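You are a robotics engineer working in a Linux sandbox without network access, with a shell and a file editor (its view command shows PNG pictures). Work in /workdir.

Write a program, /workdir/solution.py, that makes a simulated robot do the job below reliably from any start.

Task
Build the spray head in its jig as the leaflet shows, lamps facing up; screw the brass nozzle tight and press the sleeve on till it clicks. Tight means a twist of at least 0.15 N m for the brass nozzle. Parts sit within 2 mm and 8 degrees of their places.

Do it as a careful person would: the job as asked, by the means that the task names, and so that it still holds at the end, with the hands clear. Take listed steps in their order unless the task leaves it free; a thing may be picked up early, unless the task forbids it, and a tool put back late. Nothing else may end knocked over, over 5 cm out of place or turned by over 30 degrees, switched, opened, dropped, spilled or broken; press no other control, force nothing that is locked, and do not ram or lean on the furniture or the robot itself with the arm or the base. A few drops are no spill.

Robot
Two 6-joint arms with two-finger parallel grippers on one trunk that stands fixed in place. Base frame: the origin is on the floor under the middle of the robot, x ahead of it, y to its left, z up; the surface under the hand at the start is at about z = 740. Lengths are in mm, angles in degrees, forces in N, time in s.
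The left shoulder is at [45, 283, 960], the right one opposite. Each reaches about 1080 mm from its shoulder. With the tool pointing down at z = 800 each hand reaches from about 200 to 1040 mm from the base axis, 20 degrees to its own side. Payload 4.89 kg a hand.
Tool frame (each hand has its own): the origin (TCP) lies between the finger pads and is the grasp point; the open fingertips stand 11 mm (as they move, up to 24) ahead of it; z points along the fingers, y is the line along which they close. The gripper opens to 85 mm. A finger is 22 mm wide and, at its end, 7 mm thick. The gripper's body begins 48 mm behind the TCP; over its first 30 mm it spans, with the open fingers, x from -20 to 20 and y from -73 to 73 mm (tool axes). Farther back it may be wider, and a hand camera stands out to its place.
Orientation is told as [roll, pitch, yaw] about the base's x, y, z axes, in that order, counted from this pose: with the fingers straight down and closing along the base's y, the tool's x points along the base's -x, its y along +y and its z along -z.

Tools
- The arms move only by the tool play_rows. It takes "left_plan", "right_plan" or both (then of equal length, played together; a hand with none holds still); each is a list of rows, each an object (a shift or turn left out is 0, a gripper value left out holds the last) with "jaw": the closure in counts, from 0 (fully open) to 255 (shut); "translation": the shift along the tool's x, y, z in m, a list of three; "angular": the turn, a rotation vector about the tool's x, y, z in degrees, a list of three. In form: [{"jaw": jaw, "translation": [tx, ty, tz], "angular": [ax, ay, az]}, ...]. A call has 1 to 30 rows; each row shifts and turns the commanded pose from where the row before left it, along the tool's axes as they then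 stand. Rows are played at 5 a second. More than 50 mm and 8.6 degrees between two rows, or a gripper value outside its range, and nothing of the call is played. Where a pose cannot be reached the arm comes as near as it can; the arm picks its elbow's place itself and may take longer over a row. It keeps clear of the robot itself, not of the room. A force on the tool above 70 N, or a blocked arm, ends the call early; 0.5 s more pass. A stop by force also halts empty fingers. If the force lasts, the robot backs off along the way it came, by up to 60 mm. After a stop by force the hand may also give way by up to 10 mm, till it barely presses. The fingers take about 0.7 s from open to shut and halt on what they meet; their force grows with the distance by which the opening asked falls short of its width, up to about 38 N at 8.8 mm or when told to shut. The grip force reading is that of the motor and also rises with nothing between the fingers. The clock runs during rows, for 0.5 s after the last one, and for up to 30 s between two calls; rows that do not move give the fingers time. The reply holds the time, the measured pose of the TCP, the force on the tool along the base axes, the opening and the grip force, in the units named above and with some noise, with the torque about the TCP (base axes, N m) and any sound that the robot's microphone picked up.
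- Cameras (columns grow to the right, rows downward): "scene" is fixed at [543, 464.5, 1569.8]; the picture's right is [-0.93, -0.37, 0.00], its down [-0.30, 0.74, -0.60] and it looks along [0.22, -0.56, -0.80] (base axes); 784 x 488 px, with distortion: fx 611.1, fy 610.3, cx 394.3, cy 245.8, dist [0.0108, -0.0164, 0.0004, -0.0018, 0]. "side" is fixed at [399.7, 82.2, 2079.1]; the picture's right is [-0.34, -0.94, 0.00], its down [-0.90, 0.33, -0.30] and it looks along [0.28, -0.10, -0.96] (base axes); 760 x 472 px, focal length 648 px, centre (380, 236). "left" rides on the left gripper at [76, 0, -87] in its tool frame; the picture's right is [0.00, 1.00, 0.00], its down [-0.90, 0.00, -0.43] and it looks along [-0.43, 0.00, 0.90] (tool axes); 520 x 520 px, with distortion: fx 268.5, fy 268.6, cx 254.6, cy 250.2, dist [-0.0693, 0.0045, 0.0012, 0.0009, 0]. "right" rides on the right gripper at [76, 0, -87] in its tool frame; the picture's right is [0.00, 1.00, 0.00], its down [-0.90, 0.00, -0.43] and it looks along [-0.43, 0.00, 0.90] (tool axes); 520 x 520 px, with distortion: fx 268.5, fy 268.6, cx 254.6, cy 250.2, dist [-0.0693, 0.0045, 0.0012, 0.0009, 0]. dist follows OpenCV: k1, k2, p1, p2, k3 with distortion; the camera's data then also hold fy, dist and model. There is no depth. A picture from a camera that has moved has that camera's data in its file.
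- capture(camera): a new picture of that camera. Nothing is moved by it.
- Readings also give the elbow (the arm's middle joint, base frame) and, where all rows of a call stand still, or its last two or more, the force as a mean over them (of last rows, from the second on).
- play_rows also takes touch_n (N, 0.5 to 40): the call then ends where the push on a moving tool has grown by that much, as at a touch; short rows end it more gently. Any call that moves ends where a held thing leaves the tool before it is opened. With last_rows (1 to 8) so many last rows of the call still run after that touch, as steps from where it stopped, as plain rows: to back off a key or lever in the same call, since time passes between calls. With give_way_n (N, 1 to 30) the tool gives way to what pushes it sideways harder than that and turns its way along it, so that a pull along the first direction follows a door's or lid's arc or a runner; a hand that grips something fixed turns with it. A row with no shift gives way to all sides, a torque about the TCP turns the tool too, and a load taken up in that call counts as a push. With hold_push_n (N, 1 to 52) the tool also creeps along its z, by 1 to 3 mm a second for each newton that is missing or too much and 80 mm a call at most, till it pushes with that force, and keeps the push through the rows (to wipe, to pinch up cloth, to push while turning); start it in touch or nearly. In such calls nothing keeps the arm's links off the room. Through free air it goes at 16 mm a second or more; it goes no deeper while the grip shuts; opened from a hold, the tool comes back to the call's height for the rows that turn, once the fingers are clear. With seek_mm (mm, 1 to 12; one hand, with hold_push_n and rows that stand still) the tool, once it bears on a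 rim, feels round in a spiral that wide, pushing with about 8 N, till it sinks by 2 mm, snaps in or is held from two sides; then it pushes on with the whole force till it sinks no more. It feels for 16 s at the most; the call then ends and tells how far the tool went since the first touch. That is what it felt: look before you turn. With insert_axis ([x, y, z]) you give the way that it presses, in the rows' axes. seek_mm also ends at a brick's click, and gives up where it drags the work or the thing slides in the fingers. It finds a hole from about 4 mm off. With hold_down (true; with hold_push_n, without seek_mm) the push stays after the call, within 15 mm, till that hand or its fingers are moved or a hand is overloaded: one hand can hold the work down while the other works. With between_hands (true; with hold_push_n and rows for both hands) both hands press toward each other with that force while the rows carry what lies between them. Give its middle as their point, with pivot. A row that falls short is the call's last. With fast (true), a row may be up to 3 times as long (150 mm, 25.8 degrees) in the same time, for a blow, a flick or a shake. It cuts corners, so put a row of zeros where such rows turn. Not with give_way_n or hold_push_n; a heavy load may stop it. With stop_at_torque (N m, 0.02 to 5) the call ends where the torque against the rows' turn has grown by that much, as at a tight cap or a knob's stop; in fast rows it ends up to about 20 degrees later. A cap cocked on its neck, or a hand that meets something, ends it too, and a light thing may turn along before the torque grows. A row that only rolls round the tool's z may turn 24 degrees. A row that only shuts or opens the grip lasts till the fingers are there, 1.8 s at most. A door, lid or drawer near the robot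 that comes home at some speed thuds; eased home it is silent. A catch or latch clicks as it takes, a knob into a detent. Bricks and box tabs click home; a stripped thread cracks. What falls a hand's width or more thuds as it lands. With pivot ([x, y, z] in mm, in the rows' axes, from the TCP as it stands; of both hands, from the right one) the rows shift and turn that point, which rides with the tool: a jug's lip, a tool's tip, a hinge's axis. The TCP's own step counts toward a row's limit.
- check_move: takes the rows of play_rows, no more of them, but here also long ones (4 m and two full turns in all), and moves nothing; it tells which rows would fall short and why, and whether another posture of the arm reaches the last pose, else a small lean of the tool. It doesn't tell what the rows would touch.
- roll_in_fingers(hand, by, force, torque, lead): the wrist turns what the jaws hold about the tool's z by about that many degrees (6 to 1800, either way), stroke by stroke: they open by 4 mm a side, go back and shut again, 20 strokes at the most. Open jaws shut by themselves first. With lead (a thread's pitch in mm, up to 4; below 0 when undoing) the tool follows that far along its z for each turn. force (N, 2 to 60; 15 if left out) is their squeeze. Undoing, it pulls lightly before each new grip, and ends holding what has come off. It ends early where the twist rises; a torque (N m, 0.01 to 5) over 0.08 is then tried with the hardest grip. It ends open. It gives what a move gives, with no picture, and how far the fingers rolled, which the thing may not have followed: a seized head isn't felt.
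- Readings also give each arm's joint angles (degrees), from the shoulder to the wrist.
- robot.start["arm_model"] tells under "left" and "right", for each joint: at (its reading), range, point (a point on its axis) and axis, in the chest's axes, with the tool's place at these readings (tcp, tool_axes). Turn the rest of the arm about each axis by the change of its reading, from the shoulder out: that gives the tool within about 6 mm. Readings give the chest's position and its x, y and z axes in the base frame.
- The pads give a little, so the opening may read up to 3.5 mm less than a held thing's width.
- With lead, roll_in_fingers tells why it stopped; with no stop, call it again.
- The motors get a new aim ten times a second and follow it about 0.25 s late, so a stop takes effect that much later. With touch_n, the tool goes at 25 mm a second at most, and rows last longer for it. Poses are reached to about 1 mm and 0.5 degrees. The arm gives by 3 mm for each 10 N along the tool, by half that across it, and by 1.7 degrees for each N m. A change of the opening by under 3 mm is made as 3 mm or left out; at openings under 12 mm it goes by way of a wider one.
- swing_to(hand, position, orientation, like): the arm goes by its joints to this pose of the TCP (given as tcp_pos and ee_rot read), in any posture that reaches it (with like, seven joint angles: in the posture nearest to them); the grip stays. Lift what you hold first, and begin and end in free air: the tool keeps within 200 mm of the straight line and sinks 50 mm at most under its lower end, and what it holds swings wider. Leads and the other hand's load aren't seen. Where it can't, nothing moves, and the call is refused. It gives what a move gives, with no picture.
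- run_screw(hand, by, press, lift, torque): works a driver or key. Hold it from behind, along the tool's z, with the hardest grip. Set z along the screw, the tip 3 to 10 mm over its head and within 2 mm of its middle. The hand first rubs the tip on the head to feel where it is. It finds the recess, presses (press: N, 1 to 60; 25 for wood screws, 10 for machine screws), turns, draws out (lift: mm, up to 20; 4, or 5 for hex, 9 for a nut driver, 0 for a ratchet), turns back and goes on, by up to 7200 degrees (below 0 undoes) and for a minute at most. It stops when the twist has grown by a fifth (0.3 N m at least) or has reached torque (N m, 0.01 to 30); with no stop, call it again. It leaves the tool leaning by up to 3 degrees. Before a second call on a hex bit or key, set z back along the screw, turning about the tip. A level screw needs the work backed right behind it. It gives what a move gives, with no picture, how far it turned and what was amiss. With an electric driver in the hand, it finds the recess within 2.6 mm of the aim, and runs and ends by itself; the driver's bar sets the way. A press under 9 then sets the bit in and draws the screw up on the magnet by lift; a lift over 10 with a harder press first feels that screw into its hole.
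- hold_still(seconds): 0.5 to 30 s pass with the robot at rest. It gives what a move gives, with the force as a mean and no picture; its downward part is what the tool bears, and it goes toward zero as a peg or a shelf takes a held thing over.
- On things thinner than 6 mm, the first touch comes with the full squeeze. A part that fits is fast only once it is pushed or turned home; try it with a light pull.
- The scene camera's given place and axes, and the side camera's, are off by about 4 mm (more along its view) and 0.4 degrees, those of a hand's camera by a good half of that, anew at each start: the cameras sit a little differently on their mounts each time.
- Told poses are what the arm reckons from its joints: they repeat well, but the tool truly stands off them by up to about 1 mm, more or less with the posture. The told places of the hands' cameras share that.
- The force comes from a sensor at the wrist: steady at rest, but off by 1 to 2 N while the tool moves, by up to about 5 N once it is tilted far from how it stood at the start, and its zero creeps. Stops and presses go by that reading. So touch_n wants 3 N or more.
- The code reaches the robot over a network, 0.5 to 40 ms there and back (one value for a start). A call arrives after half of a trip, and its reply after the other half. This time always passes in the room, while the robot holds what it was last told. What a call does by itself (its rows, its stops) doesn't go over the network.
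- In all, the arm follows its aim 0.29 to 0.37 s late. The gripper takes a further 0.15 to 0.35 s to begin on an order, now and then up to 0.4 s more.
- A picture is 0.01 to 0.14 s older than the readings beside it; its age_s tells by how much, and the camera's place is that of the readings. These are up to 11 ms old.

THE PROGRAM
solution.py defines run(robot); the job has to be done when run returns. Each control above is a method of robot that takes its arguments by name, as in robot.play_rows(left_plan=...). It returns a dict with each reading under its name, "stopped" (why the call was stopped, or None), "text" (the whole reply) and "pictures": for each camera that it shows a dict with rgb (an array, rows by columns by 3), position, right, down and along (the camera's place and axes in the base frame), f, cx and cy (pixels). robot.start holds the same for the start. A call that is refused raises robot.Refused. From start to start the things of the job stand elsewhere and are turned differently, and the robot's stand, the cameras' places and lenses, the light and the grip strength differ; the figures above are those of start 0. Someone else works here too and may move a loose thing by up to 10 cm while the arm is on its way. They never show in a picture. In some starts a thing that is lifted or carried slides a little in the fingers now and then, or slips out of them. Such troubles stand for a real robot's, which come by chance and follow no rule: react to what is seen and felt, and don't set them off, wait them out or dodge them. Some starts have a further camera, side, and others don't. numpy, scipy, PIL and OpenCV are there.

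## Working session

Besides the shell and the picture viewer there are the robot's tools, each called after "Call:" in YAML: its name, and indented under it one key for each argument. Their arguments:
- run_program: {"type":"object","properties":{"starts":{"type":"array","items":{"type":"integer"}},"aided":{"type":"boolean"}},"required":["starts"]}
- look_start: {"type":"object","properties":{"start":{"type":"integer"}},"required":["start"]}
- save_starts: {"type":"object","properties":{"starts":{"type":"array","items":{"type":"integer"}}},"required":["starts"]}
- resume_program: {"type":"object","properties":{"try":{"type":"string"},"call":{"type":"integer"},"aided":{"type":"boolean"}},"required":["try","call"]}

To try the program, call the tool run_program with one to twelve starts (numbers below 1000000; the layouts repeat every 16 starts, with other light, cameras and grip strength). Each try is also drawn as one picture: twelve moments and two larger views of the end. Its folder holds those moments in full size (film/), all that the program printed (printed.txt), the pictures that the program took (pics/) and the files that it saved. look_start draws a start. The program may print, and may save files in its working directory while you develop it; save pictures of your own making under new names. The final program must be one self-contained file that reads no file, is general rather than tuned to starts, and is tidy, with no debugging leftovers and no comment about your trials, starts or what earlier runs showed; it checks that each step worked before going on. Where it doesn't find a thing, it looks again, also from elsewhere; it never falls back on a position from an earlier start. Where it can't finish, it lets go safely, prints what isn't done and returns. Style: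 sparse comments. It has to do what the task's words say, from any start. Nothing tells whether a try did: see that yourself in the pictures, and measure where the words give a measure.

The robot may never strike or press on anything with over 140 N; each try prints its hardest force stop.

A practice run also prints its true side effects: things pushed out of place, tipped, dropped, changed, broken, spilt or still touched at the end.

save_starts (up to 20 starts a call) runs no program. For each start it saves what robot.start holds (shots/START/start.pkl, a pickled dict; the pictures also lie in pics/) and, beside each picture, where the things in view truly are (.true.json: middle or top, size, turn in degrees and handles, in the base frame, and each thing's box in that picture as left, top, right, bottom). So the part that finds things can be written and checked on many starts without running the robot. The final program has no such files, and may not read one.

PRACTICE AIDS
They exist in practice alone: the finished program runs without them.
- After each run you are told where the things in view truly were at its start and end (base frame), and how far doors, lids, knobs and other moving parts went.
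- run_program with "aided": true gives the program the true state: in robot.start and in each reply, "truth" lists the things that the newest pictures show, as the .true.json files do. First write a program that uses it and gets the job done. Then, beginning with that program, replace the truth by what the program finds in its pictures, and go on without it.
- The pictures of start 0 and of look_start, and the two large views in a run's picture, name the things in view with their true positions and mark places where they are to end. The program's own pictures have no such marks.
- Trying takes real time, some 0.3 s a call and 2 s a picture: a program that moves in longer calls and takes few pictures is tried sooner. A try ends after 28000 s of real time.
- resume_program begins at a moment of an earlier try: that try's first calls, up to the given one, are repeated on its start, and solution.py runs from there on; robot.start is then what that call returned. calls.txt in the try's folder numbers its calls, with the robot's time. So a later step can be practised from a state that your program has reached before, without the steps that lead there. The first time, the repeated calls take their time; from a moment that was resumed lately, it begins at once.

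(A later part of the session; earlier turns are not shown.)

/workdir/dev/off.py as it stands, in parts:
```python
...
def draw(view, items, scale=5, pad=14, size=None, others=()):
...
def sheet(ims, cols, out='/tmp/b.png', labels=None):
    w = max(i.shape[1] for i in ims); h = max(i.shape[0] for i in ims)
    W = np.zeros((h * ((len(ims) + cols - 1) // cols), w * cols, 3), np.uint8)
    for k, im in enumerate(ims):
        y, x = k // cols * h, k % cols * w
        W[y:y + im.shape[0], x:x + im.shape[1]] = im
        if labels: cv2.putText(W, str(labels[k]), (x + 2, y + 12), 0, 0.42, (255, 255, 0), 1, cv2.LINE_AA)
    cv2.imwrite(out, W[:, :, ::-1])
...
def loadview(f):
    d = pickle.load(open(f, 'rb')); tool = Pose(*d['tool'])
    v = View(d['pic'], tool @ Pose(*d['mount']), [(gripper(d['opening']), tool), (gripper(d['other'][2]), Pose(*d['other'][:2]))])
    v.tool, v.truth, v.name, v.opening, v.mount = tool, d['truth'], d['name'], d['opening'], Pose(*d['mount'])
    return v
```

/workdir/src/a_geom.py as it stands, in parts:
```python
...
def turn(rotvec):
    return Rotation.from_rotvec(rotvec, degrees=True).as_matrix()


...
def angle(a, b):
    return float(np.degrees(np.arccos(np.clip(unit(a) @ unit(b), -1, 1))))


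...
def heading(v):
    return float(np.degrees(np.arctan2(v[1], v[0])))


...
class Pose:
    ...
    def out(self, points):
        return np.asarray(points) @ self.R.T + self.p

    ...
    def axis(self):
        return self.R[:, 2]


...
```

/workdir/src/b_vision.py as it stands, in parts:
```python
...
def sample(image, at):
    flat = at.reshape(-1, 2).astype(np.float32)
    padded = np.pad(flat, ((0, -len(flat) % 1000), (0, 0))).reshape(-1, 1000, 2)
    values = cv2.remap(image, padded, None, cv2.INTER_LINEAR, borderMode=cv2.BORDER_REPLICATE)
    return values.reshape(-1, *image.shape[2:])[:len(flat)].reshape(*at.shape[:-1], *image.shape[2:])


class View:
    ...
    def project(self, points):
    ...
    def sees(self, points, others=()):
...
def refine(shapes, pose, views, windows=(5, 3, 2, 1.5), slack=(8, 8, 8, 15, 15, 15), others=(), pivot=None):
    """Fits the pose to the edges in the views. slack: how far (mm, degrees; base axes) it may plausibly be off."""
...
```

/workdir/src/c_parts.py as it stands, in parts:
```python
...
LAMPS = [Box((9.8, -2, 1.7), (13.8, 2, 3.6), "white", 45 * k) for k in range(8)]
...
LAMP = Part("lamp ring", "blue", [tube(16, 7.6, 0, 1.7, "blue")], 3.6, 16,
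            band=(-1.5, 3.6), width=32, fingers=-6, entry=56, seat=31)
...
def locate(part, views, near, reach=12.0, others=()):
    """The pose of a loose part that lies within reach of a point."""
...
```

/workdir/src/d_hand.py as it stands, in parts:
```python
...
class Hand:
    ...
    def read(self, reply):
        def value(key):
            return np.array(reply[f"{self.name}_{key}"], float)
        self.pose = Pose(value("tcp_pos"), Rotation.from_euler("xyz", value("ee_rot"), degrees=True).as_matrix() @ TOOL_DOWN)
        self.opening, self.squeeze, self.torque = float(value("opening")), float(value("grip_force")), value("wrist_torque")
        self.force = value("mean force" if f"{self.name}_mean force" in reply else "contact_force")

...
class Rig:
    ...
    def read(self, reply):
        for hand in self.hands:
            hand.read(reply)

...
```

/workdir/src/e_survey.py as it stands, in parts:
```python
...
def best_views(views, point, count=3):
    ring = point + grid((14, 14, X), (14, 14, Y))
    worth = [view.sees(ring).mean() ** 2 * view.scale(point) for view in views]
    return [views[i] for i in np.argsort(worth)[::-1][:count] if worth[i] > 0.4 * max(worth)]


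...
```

View /workdir/start0/pics/000_scene.png

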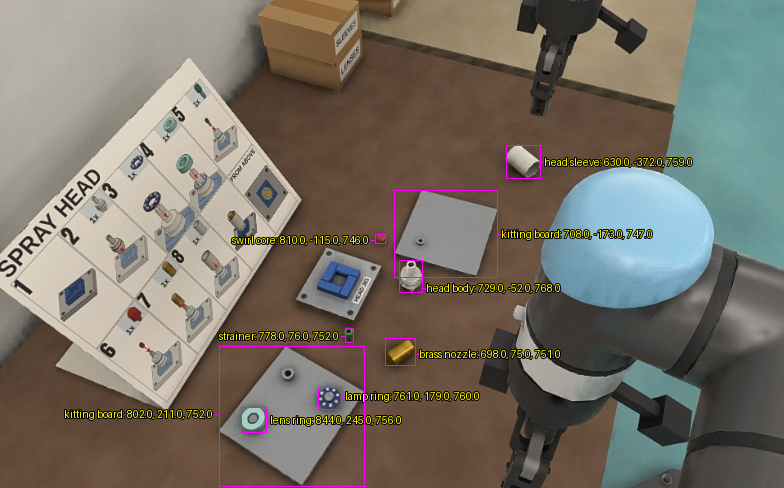

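```bash
cd /workdir; cut -c1-260 runs/007_start0/trace.txt | head -150; cat dev/off.py dev/show.py
```

```text
1 t3.2 play_rows  l n9 [829.3, 215.4, 999.4] [0.0, 0.0, -0.2] F[-0.1, -0.4, 0.5] T[0.07, -0.01, 0.02] o85.3 g0.0 | r n9 [829.4, -215.1, 999.9] [0.0, 0.0, 0.0] F[-0.3, 0.2, 0.7] T[-0.04, -0.05, 0.0] o85.3 g0.0 EXTRA {"left joints allow a turn about the tool's z
2 capture left view000
3 capture right view001
4 t5.6 play_rows  l n7 [590.4, 169.5, 999.7] [0.0, -0.1, 0.2] F[-0.1, 0.7, 0.3] T[-0.07, -0.02, 0.01] o85.3 g0.1 | r n7 [590.4, -169.5, 1000.1] [0.0, 0.0, 0.0] F[0.0, 0.1, 0.0] T[-0.02, -0.01, 0.01] o85.3 g0.1 EXTRA {"left joints allow a turn about the tool's 
5 capture left view002
6 capture right view003
   # jig [830.31  -4.03 752.  ] 0.41 leaflet [968.31  60.97 740.  ]
   # search head body [(0.26, 0.53), (0.39, 0.79), (0.21, 0.44), (0.12, 0.28), (0.15, 0.43)] [725.34 -54.21 770.39] [0.04 0.03 1.  ] [729.0, -52.0, 768.0]
   # search lamp ring [(0.26, 0.7)] [758.72 175.63 759.21] [-0.11  0.02  0.99] [761.0, 179.0, 760.0]
   # search lens ring [(0.47, 0.88)] [841.75 241.39 756.76] [-0.05  0.01  1.  ] [844.0, 245.0, 756.0]
   # search strainer [(0.35, 0.78), (0.35, 0.79)] [775.43  73.06 754.98] [0.01 0.05 1.  ] [778.0, 76.0, 752.0]
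   # search swirl core [(0.39, 0.89)] [ 805.72 -116.18  749.88] [-0.85 -0.07  0.52] [810.0, -115.0, 746.0]
   # search brass nozzle [(0.41, 0.84)] [695.    71.97 752.55] [ 0.55  0.84 -0.03] [698.0, 75.0, 751.0]
   # search head sleeve [(0.68, 0.98), (0.19, 0.4), (0.27, 0.6), (0.23, 0.42), (0.26, 0.52)] [ 627.54 -372.36  759.43] [-0.86  0.52 -0.  ] [630.0, -372.0, 759.0]
7 t37.8 play_rows  l n7 [470.2, 399.0, 980.4] [-0.1, 0.0, 0.0] F[-0.5, -0.4, 0.2] T[0.07, -0.06, 0.01] o85.3 g0.1 EXTRA {"left joints allow a turn about the tool's z of": [150.0, -190.0]}
8 t39.6 play_rows  r n6 [725.2, -117.7, 854.8] [-0.1, -19.8, 18.8] F[-1.4, 0.7, 0.1] T[-0.1, -0.2, -0.04] o85.3 g0.0 EXTRA {"right joints allow a turn about the tool's z of": [180.0, -170.0]}
9 capture right view004
10 t41.1 play_rows  r n4 [687.5, -4.0, 855.2] [0.1, -20.2, 18.5] F[-0.5, 0.5, 0.0] T[-0.06, -0.08, -0.03] o85.3 g0.1 EXTRA {"right joints allow a turn about the tool's z of": [170.0, -180.0]}
11 capture right view005
   # inspect head body 0.09 0.18 [726.05 -40.83 770.72] [-0.94  0.17 -0.31] [719.0, 10.0, 768.0]
   # search head body [(0.29, 0.54), (0.14, 0.44), (0.15, 0.46), (0.08, 0.21), (0.09, 0.22)] [717.18   9.73 768.31] [-0. -0.  1.] [719.0, 10.0, 768.0]
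12 t55.9 play_rows  r n12 [469.5, -399.2, 980.0] [0.1, -0.3, 0.1] F[-0.3, 0.3, -0.1] T[-0.04, -0.02, 0.0] o85.3 g0.0 EXTRA {"right joints allow a turn about the tool's z of": [190.0, -150.0]}
13 t58.8 play_rows  l n11 [720.9, 73.3, 854.3] [0.1, -19.6, -21.8] F[-0.8, -0.7, 1.0] T[0.11, -0.04, 0.04] o85.3 g0.0 EXTRA {"left joints allow a turn about the tool's z of": [170.0, -180.0]}
14 capture left view006
15 t60.3 play_rows  l n4 [675.6, -38.4, 855.3] [0.0, -20.3, -22.2] F[0.4, 0.1, 1.1] T[0.02, 0.12, -0.01] o85.3 g0.0 EXTRA {"left joints allow a turn about the tool's z of": [180.0, -170.0]}
16 capture left view007
   # inspect head body 0.52 0.89 [716.45   8.53 768.27] [-0.    0.01  1.  ] [719.0, 10.0, 768.0]
   # foot [(79, 0.546), (87, 0.515), (20, 0.489), (44, 0.495), (56, 0.49), (79, 0.544)] 80.0
   # grips 241 [np.float64(1.5), np.float64(2.1), np.float64(3.6), np.float64(3.6)]
17 t65.6 play_rows  l n5 [715.7, 10.0, 835.0] [-0.3, -0.9, -30.8] F[0.0, -1.1, 0.6] T[0.18, 0.0, 0.03] o29.2 g0.0 EXTRA {"left joints allow a turn about the tool's z of": [160.0, -180.0]}
18 capture left view008
   # pregrasp left 1.51 35 0.51 0.96 [-0.04  0.21  0.  ] [719.0, 10.0, 768.0]
19 t68.1 play_rows {'touch_n': 6} l n9 [716.2, 8.8, 799.0] [0.1, -0.5, -31.3] F[0.5, 0.3, 0.6] T[-0.03, 0.08, -0.01] o29.2 g0.0 EXTRA {"left joints allow a turn about the tool's z of": [160.0, -180.0]}
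20 t69.6 play_rows  l n2 [716.9, 9.1, 799.1] [0.1, -0.5, -31.3] F[0.3, 0.2, 1.1] T[-0.04, 0.04, -0.01] o13.6 g37.4 EXTRA {"left joints allow a turn about the tool's z of": [160.0, -180.0]}
   # gripped 13.6 37.4 -0.77
21 t71.0 play_rows  l n4 [716.4, 8.7, 829.5] [0.1, -0.5, -31.3] F[0.2, -0.4, -0.2] T[0.07, 0.06, 0.02] o13.6 g37.8 EXTRA {"left joints allow a turn about the tool's z of": [160.0, -180.0]}
22 t72.5 play_rows  l n4 [830.9, -4.0, 832.9] [0.1, 0.2, -20.9] F[0.0, -0.3, -0.5] T[0.07, 0.01, 0.01] o13.6 g37.9 EXTRA {"left joints allow a turn about the tool's z of": [170.0, -170.0]}
23 t75.7 play_rows  r n13 [797.8, -75.6, 807.8] [0.0, -34.8, 64.0] F[-1.1, -0.1, 0.8] T[-0.06, -0.13, -0.08] o85.3 g0.1 EXTRA {"right joints allow a turn about the tool's z of": [220.0, -120.0]}
24 capture left view009
25 capture right view010
   #   align 9 0.41 0.85 54 [ 0.84 -3.41 -0.45]
   #   align 10 0.35 0.96 70 [ 0.48 -3.66  1.72]
   #   held 0.39 0.9 194 off [-0.53  3.13 -1.39] [1.71 0.12 0.6 ] rel [-0.44  3.52 20.87] [ 0.   -0.03  1.  ]
26 t77.5 play_rows {'touch_n': 6} l n4 [831.3, -5.7, 826.5] [-1.4, -0.4, -21.0] F[-0.2, -0.4, 0.9] T[0.08, -0.01, 0.03] o13.6 g37.8 EXTRA {"left joints allow a turn about the tool's z of": [170.0, -170.0]}
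27 capture left view011
28 capture right view012
   #   align 11 0.44 0.91 43 [ 1.2  -3.22 -0.28]
   #   align 12 0.37 0.94 68 [ 0.85 -3.37  1.18]
   #   held 0.45 0.92 192 off [-0.12  0.19  0.58] [0.17 0.36 0.04] rel [-0.19  0.11 14.89] [ 0.01 -0.    1.  ]
29 t80.7 play_rows {'touch_n': 6} l n10 [831.4, -5.4, 811.4] [-1.2, -0.8, -21.3] F[-0.2, -0.3, 2.1] T[0.15, -0.02, 0.02] o13.6 g37.3 STOP stopped in row 10 (left hand): the force on the tool changed by as much as was asked; the commanded pose now lies on the r
   #   inserted -0.22 0 [-0.2 -0.3  2.1]
30 t82.1 play_rows  l n2 [831.4, -5.4, 811.4] [-1.2, -0.8, -21.3] F[-0.1, -0.7, 1.7] T[0.11, 0.0, 0.02] o25.5 g0.0 EXTRA {"left joints allow a turn about the tool's z of": [170.0, -170.0]}
31 t83.7 play_rows  l n5 [830.9, -4.4, 866.2] [-1.2, -0.8, -21.3] F[-0.5, -0.4, 0.1] T[0.06, -0.06, -0.01] o25.5 g0.0 EXTRA {"left joints allow a turn about the tool's z of": [170.0, -170.0]}
32 capture left view013
33 capture right view014
   #   align 13 0.52 0.98 49 [ 0.91 -3.35 -0.73]
   #   align 14 0.42 0.88 56 [ 0.73 -3.59  1.49]
   #   seated 0.47 0.97 271 [ 0.14 -0.01 -0.69] [0. 0. 1.] {'name': 'head body', 'centre': [833.0, -6.0, 780.0], 'size': [36.0, 36.0, 56.0], 'yaw': 90.0, 'tilt': 0, 'foot_top_z': [752.0, 808.0]}
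34 t87.6 play_rows  r n13 [469.6, -399.5, 978.9] [0.1, -0.1, -0.1] F[-0.4, 0.7, 0.1] T[-0.09, -0.05, 0.0] o85.3 g0.1 EXTRA {"right joints allow a turn about the tool's z of": [190.0, -150.0]}
35 t89.2 play_rows  l n5 [729.7, 119.6, 855.2] [-0.2, -20.0, -8.8] F[-0.8, -0.3, 0.9] T[0.06, -0.06, 0.04] o84.7 g0.1 EXTRA {"left joints allow a turn about the tool's z of": [180.0, -170.0]}
36 capture left view015
37 t90.8 play_rows  l n4 [748.2, 238.5, 854.7] [-0.2, -19.9, -8.9] F[-0.7, -0.3, 1.5] T[0.06, 0.0, 0.01] o84.7 g0.0 EXTRA {"left joints allow a turn about the tool's z of": [170.0, -180.0]}
38 capture left view016
   # inspect lamp ring 0.31 0.7 [759.32 176.92 759.68] [-0.01  0.01  1.  ] [761.0, 179.0, 760.0]
   # grips 172 [np.float64(4.7), np.float64(4.9), np.float64(4.9), np.float64(5.1)]
39 t93.7 play_rows  l n4 [759.2, 177.8, 814.6] [-0.4, -0.5, -10.5] F[-0.6, 0.4, 0.3] T[-0.04, -0.05, 0.01] o47.9 g0.0 EXTRA {"left joints allow a turn about the tool's z of": [170.0, -170.0]}
40 capture left view017
   # pregrasp left 4.72 35 0.33 0.81 [0.51 0.34 0.  ] [761.0, 179.0, 760.0]
41 t96.3 play_rows {'touch_n': 6} l n9 [759.7, 177.9, 779.9] [-0.4, -0.6, -10.5] F[0.3, -0.1, 0.9] T[0.04, 0.07, 0.02] o47.9 g0.1 EXTRA {"left joints allow a turn about the tool's z of": [170.0, -170.0]}
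42 t97.9 play_rows  l n2 [759.7, 177.9, 780.1] [-0.4, -0.6, -10.1] F[0.3, 0.2, 1.2] T[-0.02, 0.06, 0.03] o31.6 g38.0 EXTRA {"left joints allow a turn about the tool's z of": [170.0, -170.0]}
   # gripped 31.6 38.0 0.1
43 t99.3 play_rows  l n4 [759.9, 177.2, 809.5] [-0.4, -0.6, -10.1] F[-0.2, 0.1, -0.5] T[-0.01, -0.02, 0.0] o31.6 g37.7 EXTRA {"left joints allow a turn about the tool's z of": [170.0, -170.0]}
44 t101.7 play_rows  l n8 [830.6, -4.5, 842.6] [0.1, 0.0, -20.2] F[0.3, -0.1, 0.9] T[0.03, 0.05, 0.01] o31.6 g37.5 EXTRA {"left joints allow a turn about the tool's z of": [170.0, -170.0]}
45 t104.9 play_rows  r n13 [797.4, -73.6, 855.7] [0.0, -34.6, 64.9] F[-1.6, -0.3, 0.8] T[-0.04, -0.18, -0.1] o85.3 g0.1 EXTRA {"right joints allow a turn about the tool's z of": [220.0, -120.0]}
46 capture left view018
47 capture right view019
   #   align 18 0.51 0.99 86 [ 0.27 -3.02  1.69]
   #   align 19 0.49 0.91 124 [ 1.45 -2.4   0.95]
   #   held 0.35 0.79 84 off [-0.34  2.57 -1.96] [ 0.87  0.71 -0.02] rel [-0.16  2.63 67.  ] [ 0.02 -0.01  1.  ]
48 t106.8 play_rows {'touch_n': 6} l n4 [830.9, -6.2, 836.4] [-0.3, -1.1, -20.2] F[-0.7, 0.2, 0.5] T[-0.01, -0.1, 0.03] o31.6 g37.8 EXTRA {"left joints allow a turn about the tool's z of": [170.0, -170.0]}
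49 capture left view020
50 capture right view021
   #   align 20 0.49 0.85 79 [-0.1  -2.77  2.62]
   #   align 21 0.47 0.94 101 [ 1.39 -2.42  1.04]
   #   held 0.33 0.71 84 off [ 0.25  0.04 -1.23] [ 0.06 -0.24 -0.01] rel [ 0.77  0.15 59.64] [-0. -0.  1.]
51 t109.3 play_rows {'touch_n': 6} l n17 [830.3, -6.6, 829.9] [-0.3, -1.1, -20.2] F[0.5, 0.0, 1.1] T[-0.02, 0.08, 0.01] o31.6 g38.2 STOP stopped in row 8 (left hand): the force on the tool changed by as much as was asked; the commanded pose now lies on the row
   #   inserted 52.45 31 [0.5 0.  1.1]
52 t110.7 play_rows  l n2 [830.3, -6.7, 829.9] [-0.3, -1.0, -20.2] F[0.2, 0.1, 0.9] T[-0.01, 0.06, 0.0] o44.5 g0.0 EXTRA {"left joints allow a turn about the tool's z of": [170.0, -170.0]}
53 t112.3 play_rows  l n5 [829.5, -5.5, 885.3] [-0.3, -1.1, -20.2] F[-0.2, -0.3, 0.3] T[0.06, 0.0, 0.0] o44.5 g0.0 EXTRA {"left joints allow a turn about the tool's z of": [170.0, -170.0]}
54 capture left view022
55 capture right view023
   #   align 22 0.5 0.87 92 [ 0.1  -3.17  0.9 ]
   #   align 23 0.44 0.92 121 [ 1.66 -1.64  0.42]
   #   seated 0.25 0.64 123 [-0.38  0.16 53.18] [-0.13  0.05  0.99] {'name': 'lamp ring', 'centre': [833.0, -5.0, 806.0], 'size': [32.0, 32.0, 4.0], 'yaw': -107.0, 'tilt': 27, 'foot_top_z': [796.0, 817.0]}
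56 t116.0 play_rows  r n13 [469.2, -398.8, 979.9] [0.0, 0.0, -0.2] F[-0.1, -0.3, 0.3] T[0.05, -0.01, 0.0] o85.3 g0.0 EXTRA {"right joints allow a turn about the tool's z of": [190.0, -150.0]}
57 t117.9 play_rows  l n6 [817.3, 182.7, 855.0] [0.1, -19.9, -3.1] F[-0.9, 0.2, 1.4] T[-0.04, -0.02, -0.01] o85.3 g0.0 EXTRA {"left joints allow a turn about the tool's z of": [180.0, -170.0]}
58 capture left view024
59 t119.5 play_rows  l n4 [825.4, 303.1, 853.9] [-0.1, -19.9, -3.1] F[0.0, -0.6, 1.6] T[0.09, 0.09, 0.0] o85.3 g0.1 EXTRA {"left joints allow a turn about the tool's z of": [170.0, -180.0]}
60 capture left view025
   # inspect lens ring 0.55 0.89 [843.02 242.54 755.84] [-0.    0.01  1.  ] [844.0, 245.0, 756.0]
   # grips 122 [np.float64(3.3), np.float64(3.4), np.float64(3.5), np.float64(3.6)]
61 t121.9 play_rows  l n4 [842.6, 242.6, 811.2] [-0.5, -0.1, -1.2] F[0.1, -0.2, 1.1] T[0.02, 0.03, 0.0] o48.3 g0.0 EXTRA {"left joints allow a turn about the tool's z of": [170.0, -170.0]}
62 capture left view026
   # pregrasp left 3.25 35 0.57 0.93 [0.23 0.32 0.  ] [844.0, 245.0, 756.0]
63 t124.5 play_rows {'touch_n': 6} l n9 [843.4, 242.9, 775.6] [-0.6, -0.2, -1.2] F[-0.2, -0.9, 0.4] T[0.14, -0.01, 0.02] o48.3 g0.0 EXTRA {"left joints allow a turn about the tool's z of": [170.0, -170.0]}
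64 t126.1 play_rows  l n2 [843.4, 242.7, 775.8] [-0.4, -0.6, -1.2] F[0.2, -0.3, 0.5] T[0.04, 0.02, 0.0] o31.3 g38.0 EXTRA {"left joints allow a turn about the tool's z of": [170.0, -170.0]}
   # gripped 31.3 38.0 -0.11
65 t127.5 play_rows  l n4 [843.0, 243.0, 805.5] [-0.4, -0.6, -1.2] F[-0.3, -0.3, -0.5] T[0.04, -0.03, 0.0] o31.3 g38.2 EXTRA {"left joints allow a turn about the tool's z of": [170.0, -170.0]}
66 t130.1 play_rows  l n9 [831.0, -4.7, 844.6] [-0.1, -0.3, -20.2] F[0.1, -0.3, 0.7] T[0.06, 0.01, 0.0] o31.3 g38.2 EXTRA {"left joints allow a turn about the tool's z of": [170.0, -170.0]}
67 t133.4 play_rows  r n13 [798.2, -73.6, 855.5] [0.0, -34.8, 65.0] F[-1.4, -0.1, 0.6] T[-0.05, -0.16, -0.1] o85.3 g0.1 EXTRA {"right joints allow a turn about the tool's z of": [220.0, -120.0]}
68 capture left view027
69 capture right view028
   #   align 27 0.51 0.98 59 [ 0.04 -3.11  2.37]
   #   align 28 0.43 0.88 122 [ 1.52 -1.64  0.31]
   #   held 0.4 0.88 90 off [-1.22  3.12 -0.78] [-0.84  0.88  4.51] rel [-0.94  2.51 68.25] [0.02 0.02 1.  ]
70 t135.4 play_rows {'touch_n': 6} l n4 [831.7, -6.9, 837.2] [1.1, -0.7, -20.2] F[0.2, -0.4, 1.1] T[0.08, 0.06, 0.03] o31.3 g37.5 EXTRA {"left joints allow a turn about the tool's z of": [170.0, -170.0]}
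71 capture left view029
72 capture right view030
   #   align 29 0.42 0.65 63 [-0.65 -2.64  4.87]
   #   align 30 0.4 0.8 95 [ 0.73 -3.45  2.06]
   #   held 0.33 0.87 93 off [-0.08  0.1  -1.03] [ 0.52 -0.4  -7.43] rel [ 0.02  0.84 59.66] [-0.01 -0.01  1.  ]
73 t139.4 play_rows {'touch_n': 6} l n15 [831.9, -7.6, 811.6] [0.5, -0.7, -20.2] F[0.4, 0.1, 1.3] T[0.09, 0.08, 0.01] o31.3 g38.1 EXTRA {"left joints allow a turn about the tool's z of": [170.0, -170.0]}
   #   inserted 33.34 34.6 [0.4 0.1 1.3]
74 t140.8 play_rows  l n2 [831.9, -7.6, 811.6] [0.5, -0.7, -20.2] F[0.2, -0.1, 0.6] T[0.01, 0.02, 0.02] o43.9 g0.1 EXTRA {"left joints allow a turn about the tool's z of": [170.0, -170.0]}
75 t142.5 play_rows  l n5 [831.8, -7.7, 866.7] [0.5, -0.7, -20.2] F[-0.3, -0.3, 0.2] T[0.04, -0.04, 0.02] o43.9 g0.0 EXTRA {"left joints allow a turn about the tool's z of": [170.0, -170.0]}
76 capture left view031
77 capture right view032
   #   align 31 0.52 0.85 81 [ 0.06 -3.15  1.3 ]
   #   align 32 0.46 0.85 89 [ 1.57 -1.78  0.46]
   #   seated 0.58 0.98 87 [ 0.29 -0.64 35.09] [-0.01 -0.    1.  ] {'name': 'lens ring', 'centre': [833.0, -6.0, 792.0], 'size': [32.0, 32.0, 9.0], 'yaw': -118.0, 'tilt': 0, 'foot_top_z': [788.0, 797.0]}
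78 t146.3 play_rows  r n13 [469.0, -400.5, 978.4] [0.2, -0.2, 0.0] F[-0.7, -0.1, 0.0] T[0.01, -0.09, 0.0] o85.3 g0.1 EXTRA {"right joints allow a turn about the tool's z of": [190.0, -150.0]}
79 t147.7 play_rows  l n4 [739.6, 20.7, 854.8] [0.1, -20.1, -16.0] F[-0.3, -0.2, 1.4] T[0.05, 0.04, -0.01] o84.7 g0.1 EXTRA {"left joints allow a turn about the tool's z of": [180.0, -170.0]}
80 capture left view033
81 t149.2 play_rows  l n4 [772.8, 136.7, 855.3] [0.1, -20.0, -16.0] F[-1.0, -0.5, 1.6] T[0.1, -0.04, 0.02] o84.7 g0.1 EXTRA {"left joints allow a turn about the tool's z of": [170.0, -180.0]}
82 capture left view034
   # inspect strainer 0.39 0.87 [776.21  74.15 752.84] [-0.02  0.01  1.  ] [778.0, 76.0, 752.0]
   # grips 231 [np.float64(3.0), np.float64(3.3), np.float64(3.4), np.float64(3.7)]
83 t154.9 play_rows  l n4 [774.4, 73.8, 817.0] [0.0, -1.2, -17.5] F[0.0, 0.0, 0.6] T[0.03, 0.01, 0.04] o27.5 g0.0 EXTRA {"left joints allow a turn about the tool's z of": [170.0, -170.0]}
84 capture left view035
   # pregrasp left 3.05 35 0.37 0.84 [0.15 0.6  0.  ] [778.0, 76.0, 752.0]
85 t157.5 play_rows {'touch_n': 6} l n9 [775.4, 75.4, 781.7] [0.0, -1.2, -17.5] F[-0.4, -0.3, 0.7] T[0.05, -0.05, 0.02] o27.5 g0.1 EXTRA {"left joints allow a turn about the tool's z of": [170.0, -170.0]}
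86 t159.2 play_rows  l n2 [775.5, 75.5, 781.8] [0.0, -1.2, -17.5] F[-0.3, -0.3, 0.9] T[0.05, -0.04, 0.02] o12.2 g36.9 EXTRA {"left joints allow a turn about the tool's z of": [170.0, -170.0]}
   # gripped 12.2 36.9 -0.08
87 t160.6 play_rows  l n4 [775.4, 75.4, 811.6] [0.0, -1.2, -17.5] F[-1.3, -0.2, -0.3] T[0.04, -0.19, 0.01] o12.2 g37.3 EXTRA {"left joints allow a turn about the tool's z of": [170.0, -170.0]}
88 t162.7 play_rows  l n7 [829.8, -4.0, 861.8] [-0.3, -0.1, -20.1] F[0.4, -0.5, 0.5] T[0.08, 0.04, 0.01] o12.2 g37.4 EXTRA {"left joints allow a turn about the tool's z of": [170.0, -170.0]}
89 t166.0 play_rows  r n13 [798.1, -74.7, 854.8] [-0.1, -34.9, 64.8] F[-1.3, -0.3, 0.5] T[-0.02, -0.15, -0.08] o85.3 g0.0 EXTRA {"right joints allow a turn about the tool's z of": [220.0, -120.0]}
90 capture left view036
91 capture right view037
   #   align 36 0.48 0.83 75 [ 0.16 -3.24  1.03]
   #   align 37 0.44 0.89 82 [ 1.77 -1.83  0.14]
import pickle, json, glob, sys, os, time
import numpy as np
np.set_printoptions(suppress=True, precision=2, linewidth=200)
for _f in sorted(glob.glob('/workdir/src/*.py')): exec(compile(open(_f).read(), _f, 'exec'))
def rpyR(a): return Rotation.from_euler('xyz', a, degrees=True).as_matrix() @ TOOL_DOWN
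def told(p):
    R = np.array([p['right'], p['down'], p['along']], float).T
    return Pose(p['position'], Rotation.from_matrix(R).as_matrix())
def loadpic(f):
    p = json.load(open(f.replace('.png', '.json'))); p['rgb'] = cv2.imread(f)[:, :, ::-1].copy(); return p
def draw(view, items, scale=5, pad=14, size=None, others=()):
    ts = [trace(s, p, view, others) for s, p in items]
    allp = np.concatenate([t.pixel for t in ts] + [view.project(items[0][1].p[None])])
    lo = np.floor(allp.min(0) - pad).astype(int); hi = np.ceil(allp.max(0) + pad).astype(int)
    if size:
        side = int((hi - lo).max()); mid = (lo + hi) // 2; lo = mid - side // 2; hi = lo + side; scale = size / side
    img = cv2.copyMakeBorder(np.clip(view.image, 0, 255).astype(np.uint8), 600, 600, 600, 600, cv2.BORDER_CONSTANT)
    lo = np.clip(lo, -590, 1000); hi = np.clip(hi, lo + 5, 1110)
    im = cv2.resize(img[lo[1] + 600:hi[1] + 600, lo[0] + 600:hi[0] + 600], (size, size) if size else None, fx=scale, fy=scale, interpolation=cv2.INTER_CUBIC)
    for t in ts:
        for q, o in zip(t.pixel, t.outline):
            q = (q - lo + 0.5) * scale - 0.5
            cv2.circle(im, (int(q[0] * 16), int(q[1] * 16)), 20, (255, 0, 255) if o else (0, 255, 255), -1, cv2.LINE_AA, 4)
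    return im
def sheet(ims, cols, out='/tmp/b.png', labels=None):
    w = max(i.shape[1] for i in ims); h = max(i.shape[0] for i in ims)
    W = np.zeros((h * ((len(ims) + cols - 1) // cols), w * cols, 3), np.uint8)
    for k, im in enumerate(ims):
        y, x = k // cols * h, k % cols * w
        W[y:y + im.shape[0], x:x + im.shape[1]] = im
        if labels: cv2.putText(W, str(labels[k]), (x + 2, y + 12), 0, 0.42, (255, 255, 0), 1, cv2.LINE_AA)
    cv2.imwrite(out, W[:, :, ::-1])
def fit_dims(build, dims, groups, sig, iters=(4,3,2,1.5,1.5), verbose=True):
    """groups: list of [pose, views, slack, prior_pose or None]; refines dims jointly with poses"""
    dims = np.array(dims, float); d0 = dims.copy(); sig = np.array(sig, float); n = len(dims)
    for window in iters:
        sh = build(*dims); shd = [build(*(dims + 0.04 * e)) for e in np.eye(n)]
        H = np.diag(sig ** -2.0); b = -(dims - d0) / sig ** 2; back = []; errs = []
        for g in groups:
            pose, views, slack, prior = g; slack = np.array(slack, float)
            Js, es, ws = [], [], []
            for v in views:
                t = trace(sh, pose, v)
                if not len(t.point): continue
                off, w = nearest_edges(v, t, window)
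                pts = pose.out(t.point)
                sl = np.stack([((v.project(pts + 0.1 * e) - t.pixel) * t.normal).sum(1) * 10 for e in (X, Y, Z)], 1)
                eye = pose.into(v.camera.p); cols = []
                a0 = np.concatenate([s.edges(eye).point for s in sh])
                idx = np.argmin(norm(t.point[:, None] - a0[None]), 1)
                for s2 in shd:
                    a1 = np.concatenate([s.edges(eye).point for s in s2])
                    q = a1[idx] if len(a1) == len(a0) else t.point
                    cols.append(((v.project(pose.out(q)) - t.pixel) * t.normal).sum(1) / 0.04)
                Js.append(np.c_[sl, np.radians(np.cross(pts - pose.p, sl)), np.array(cols).T]); es.append(off); ws.append(6 * w / (1 + (off / (0.35 * window)) ** 2))
            J = np.concatenate(Js); e = np.concatenate(es); w = np.concatenate(ws)
            A = J.T @ (J * w[:, None]); r = J.T @ (w * e); errs.append(np.sqrt((w * e * e).sum() / w.sum()))
            A[:6, :6] += np.diag(slack ** -2.0)
            if prior is not None: r[:6] -= np.r_[pose.p - prior.p, turn_of(pose.R @ prior.R.T)] / slack ** 2
            Ai = np.linalg.inv(A[:6, :6])
            H += A[6:, 6:] - A[6:, :6] @ Ai @ A[:6, 6:]; b += r[6:] - A[6:, :6] @ Ai @ r[:6]
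            back.append((Ai, A[:6, 6:], r[:6]))
        dd = np.linalg.solve(H, b); dims += dd
        for g, (Ai, B, r) in zip(groups, back):
            s = Ai @ (r - B @ dd); g[0] = Pose(g[0].p + s[:3], turn(s[3:]) @ g[0].R)
    if verbose: print('dims', dims, '+-', np.sqrt(np.diag(np.linalg.inv(H))), 'rms', np.mean(errs).round(2))
    return dims
_m = {}
def oldview(f, start=0):
    h = 'left' if 'left' in f else 'right'
    if (start, h) not in _m:
        s = pickle.load(open(f'/workdir/shots/{start}/start.pkl', 'rb')); p = s['pictures'][h]
        t = Pose(s[h + '_tcp_pos'], rpyR(s[h + '_ee_rot'])).inverse() @ told(p)
        _m[start, h] = t, calibrate_mount(p, t)[0]
    t, m = _m[start, h]; p = loadpic(f); tool = told(p) @ t.inverse()
    v = View(p, tool @ m, [(gripper(85.3), tool)]); v.tool = tool
    return v
def bundle(objs, views, mount, mslack=(4,4,4,.4,.4,.4), iters=(4,3,2,1.5,1.5), vslack=None):
    """objs: [shapes, pose, slack, view idx]; views have .tool"""
    m0 = mount; n = len(objs); nv = len(views); off = np.zeros((nv, 3))
    for window in iters:
        N = 6 * n + 6 + 3 * nv; H = np.zeros((N, N)); b = np.zeros(N); es = []
        for i, v in enumerate(views): v.camera = (v.tool @ mount).moved(off[i])
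        for k, (sh, pose, slack, idx) in enumerate(objs):
            H[6*k:6*k+6, 6*k:6*k+6] += np.diag(np.array(slack, float) ** -2)
            for i in idx:
                v = views[i]; t = trace(sh, pose, v)
                if not len(t.point): continue
                o, w = nearest_edges(v, t, window); w = 6 * w / (1 + (o / (0.35 * window)) ** 2)
                pts = pose.out(t.point)
                sl = np.stack([((v.project(pts + 0.1 * e) - t.pixel) * t.normal).sum(1) * 10 for e in (X, Y, Z)], 1)
                J = np.zeros((len(o), N)); J[:, 6*k:6*k+6] = np.c_[sl, np.radians(np.cross(pts - pose.p, sl))]
                J[:, 6*n:6*n+6] = -np.c_[sl @ v.tool.R, np.radians(np.cross(pts - v.camera.p, sl)) @ v.tool.R]
                J[:, 6*n+6+3*i:6*n+9+3*i] = -sl
                H += J.T @ (J * w[:, None]); b += J.T @ (w * o); es.append(np.sqrt((w*o*o).sum() / w.sum()))
        s2 = np.array(mslack, float) ** -2
        H[6*n:6*n+6, 6*n:6*n+6] += np.diag(s2); b[6*n:6*n+6] -= s2 * np.r_[mount.p - m0.p, turn_of(mount.R @ m0.R.T)]
        vs = (vslack or 1e-3) ** -2
        H[6*n+6:, 6*n+6:] += np.eye(3 * nv) * vs; b[6*n+6:] -= vs * off.ravel()
        s = np.linalg.solve(H, b)
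        for k, o in enumerate(objs): o[1] = Pose(o[1].p + s[6*k:6*k+3], turn(s[6*k+3:6*k+6]) @ o[1].R)
        mount = Pose(mount.p + s[6*n:6*n+3], turn(s[6*n+3:6*n+6]) @ mount.R); off += s[6*n+6:].reshape(-1, 3)
    for i, v in enumerate(views): v.camera = (v.tool @ mount).moved(off[i])
    print('mount', mount.p, 'd', mount.p - m0.p, turn_of(mount.R @ m0.R.T), '+-', np.sqrt(np.diag(np.linalg.inv(H)))[6*n:6*n+6], 'rms', np.mean(es).round(2))
    return mount, off
def note(*a): pass
_truth = {}
def loadview(f):
    d = pickle.load(open(f, 'rb')); tool = Pose(*d['tool'])
    v = View(d['pic'], tool @ Pose(*d['mount']), [(gripper(d['opening']), tool), (gripper(d['other'][2]), Pose(*d['other'][:2]))])
    v.tool, v.truth, v.name, v.opening, v.mount = tool, d['truth'], d['name'], d['opening'], Pose(*d['mount'])
    return v
exec(open('/workdir/dev/off.py').read())
# show.py run x,y,z half_mm size cols idx...
d=sys.argv[1]; c=np.array(eval(sys.argv[2]),float); half=float(sys.argv[3]); size=int(sys.argv[4]); cols=int(sys.argv[5]); ims=[]
for i in sys.argv[6:]:
    v=loadview(f'/workdir/runs/{d}/view{int(i):03d}.pkl'); q=v.project(c[None])[0]; r=half*v.scale(c)
    M=np.array([[-2*r/size,0,q[0]+r],[0,-2*r/size,q[1]+r]])
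    ims.append(cv2.warpAffine(np.clip(v.image,0,255).astype(np.uint8),M,(size,size),flags=cv2.INTER_CUBIC|cv2.WARP_INVERSE_MAP))
sheet(ims,cols,labels=sys.argv[6:])
```

```bash
cd /workdir; grep -n "lamp\|capture" runs/007_start7/trace.txt | tail -8 | cut -c1-200; cat > /tmp/t1.py <<'E'
exec(open('/workdir/dev/off.py').read())
def lamp_pattern(pose, views):
    t=np.radians(np.arange(0,360,3.75)); out=[]
    for view in views:
        pts=pose.out(np.c_[11.8*np.cos(t),11.8*np.sin(t),0*t+3.4])
        seen=view.sees(pts)
        v=np.log(sample(view.image,view.project(pts))[:,1]+8)[seen]
        out.append(((v-v.mean())*np.exp(8j*t[seen])).mean())
    return np.array(out)
ims=[]
for run,idx in (('007_start0',(15,16)),('007_start7',(12,13))):
    fs=sorted(glob.glob(f'/workdir/runs/{run}/view*.pkl'))
    if run.endswith('7'): idx=(len(fs)-2,len(fs)-1)
    vs=[loadview(fs[i]) for i in idx]; tr=vs[-1].truth['lamp ring']
    fits=locate(LAMP,vs,np.array(tr['centre'],float))
    for f in fits[:2]:
        pose=f.pose
        if pose.axis[2]<0: pose=pose@Pose(Z*1.7,turn(X*180))
        h=lamp_pattern(pose,vs); ph=np.degrees(np.angle(h.mean()))/8
        print(run,f.score,f.pose.axis,pose.p,abs(h),np.degrees(np.angle(h))/8,(heading(pose.R[:,0])+ph)%45,tr['yaw']%45,tr)
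    pose=pose@Pose((0,0,0),turn(Z*ph))
    f=refine(LAMP.shapes+LAMPS,pose,vs,(2,1.5),(1,1,1,3,3,3)); print(f.score,f.share,f.pose.p,f.pose.axis,heading(f.pose.R[:,0])%45)
    ims+=[draw(v,[(LAMP.shapes+LAMPS,f.pose)],size=330) for v in vs]
sheet(ims,4)
for r in sorted(glob.glob('/workdir/runs/00[56]_start*')):
    vs=[loadview(f) for f in sorted(glob.glob(r+'/view*.pkl'))[:4]]; tr=vs[-1].truth['lamp ring']; c=np.array(tr['centre'],float)
    some=best_views(vs,c); f=locate(LAMP,some,c)[0]; pose=f.pose
    if pose.axis[2]<0: pose=pose@Pose(Z*1.7,turn(X*180))
    h=lamp_pattern(pose,some); print(r[-8:],abs(h),round((heading(pose.R[:,0])+np.degrees(np.angle(h.mean()))/8)%45),tr['yaw']%45)
E
python3 /tmp/t1.py
```

```text
33:20 capture right view008
38:22 capture left view009
39:23 capture right view010
47:27 capture left view011
48:28 capture right view012
54:31 capture left view013
56:33 capture left view014
57:   # inspect lamp ring 0.27 0.66 [609.6  194.74 757.85] [-0.01 -0.01 -1.  ] [611.0, 195.0, 760.0]
007_start0 0.31640259016751887 [ 0.01 -0.01 -1.  ] [759.35 176.9  757.87] [0.31 0.32] [-8.36 -8.04] 35.70082859816489 36.0 {'name': 'lamp ring', 'centre': [761.0, 179.0, 760.0], 'size': [32.0, 32.0, 4.0], 'yaw': -99.0, 'tilt': 0, 'foot_top_z': [758.0, 762.0]}
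007_start0 0.29974849279000637 [0.01 0.   1.  ] [759.25 176.97 758.23] [0.3  0.32] [-15.49 -15.56] 35.833594579261906 36.0 {'name': 'lamp ring', 'centre': [761.0, 179.0, 760.0], 'size': [32.0, 32.0, 4.0], 'yaw': -99.0, 'tilt': 0, 'foot_top_z': [758.0, 762.0]}
0.4622309843759019 0.8551136363636364 [759.38 176.9  757.88] [0.02 0.01 1.  ] 35.45295665484976
007_start7 0.2913832539139168 [-0.    0.01  1.  ] [609.64 194.69 757.65] [0.29 0.28] [11.13 11.22] 12.39315087600201 13.0 {'name': 'lamp ring', 'centre': [611.0, 195.0, 760.0], 'size': [32.0, 32.0, 4.0], 'yaw': -77.0, 'tilt': 0, 'foot_top_z': [758.0, 762.0]}
007_start7 0.2860208692687761 [-0.   -0.01 -1.  ] [609.65 194.69 757.65] [0.29 0.28] [10.61 10.66] 12.3788409797572 13.0 {'name': 'lamp ring', 'centre': [611.0, 195.0, 760.0], 'size': [32.0, 32.0, 4.0], 'yaw': -77.0, 'tilt': 0, 'foot_top_z': [758.0, 762.0]}
0.4318170426313037 0.8290598290598291 [609.51 194.69 757.94] [0.03 0.   1.  ] 12.437115631614176
5_start0 [0.24 0.04] 36 36.0
5_start1 [0.26] 20 20.0
5_start2 [0.27 0.03] 23 23.0
5_start3 [0.24 0.06] 5 5.0
5_start4 [0.16 0.03] 20 20.0
5_start5 [0.24 0.03] 40 40.0
5_start6 [0.14 0.04 0.02] 43 0.0
5_start7 [0.28 0.01 0.07] 13 13.0
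_start10 [0.2  0.26 0.16] 14 15.0
_start11 [0.18 0.09 0.03] 34 30.0
_start12 [0.23 0.05] 0 1.0
_start13 [0.21] 0 0.0
_start14 [0.23 0.27] 1 1.0
_start15 [0.15 0.01] 44 44.0
6_start8 [0.1  0.02] 30 29.0
6_start9 [0.05 0.17] 17 14.0
```

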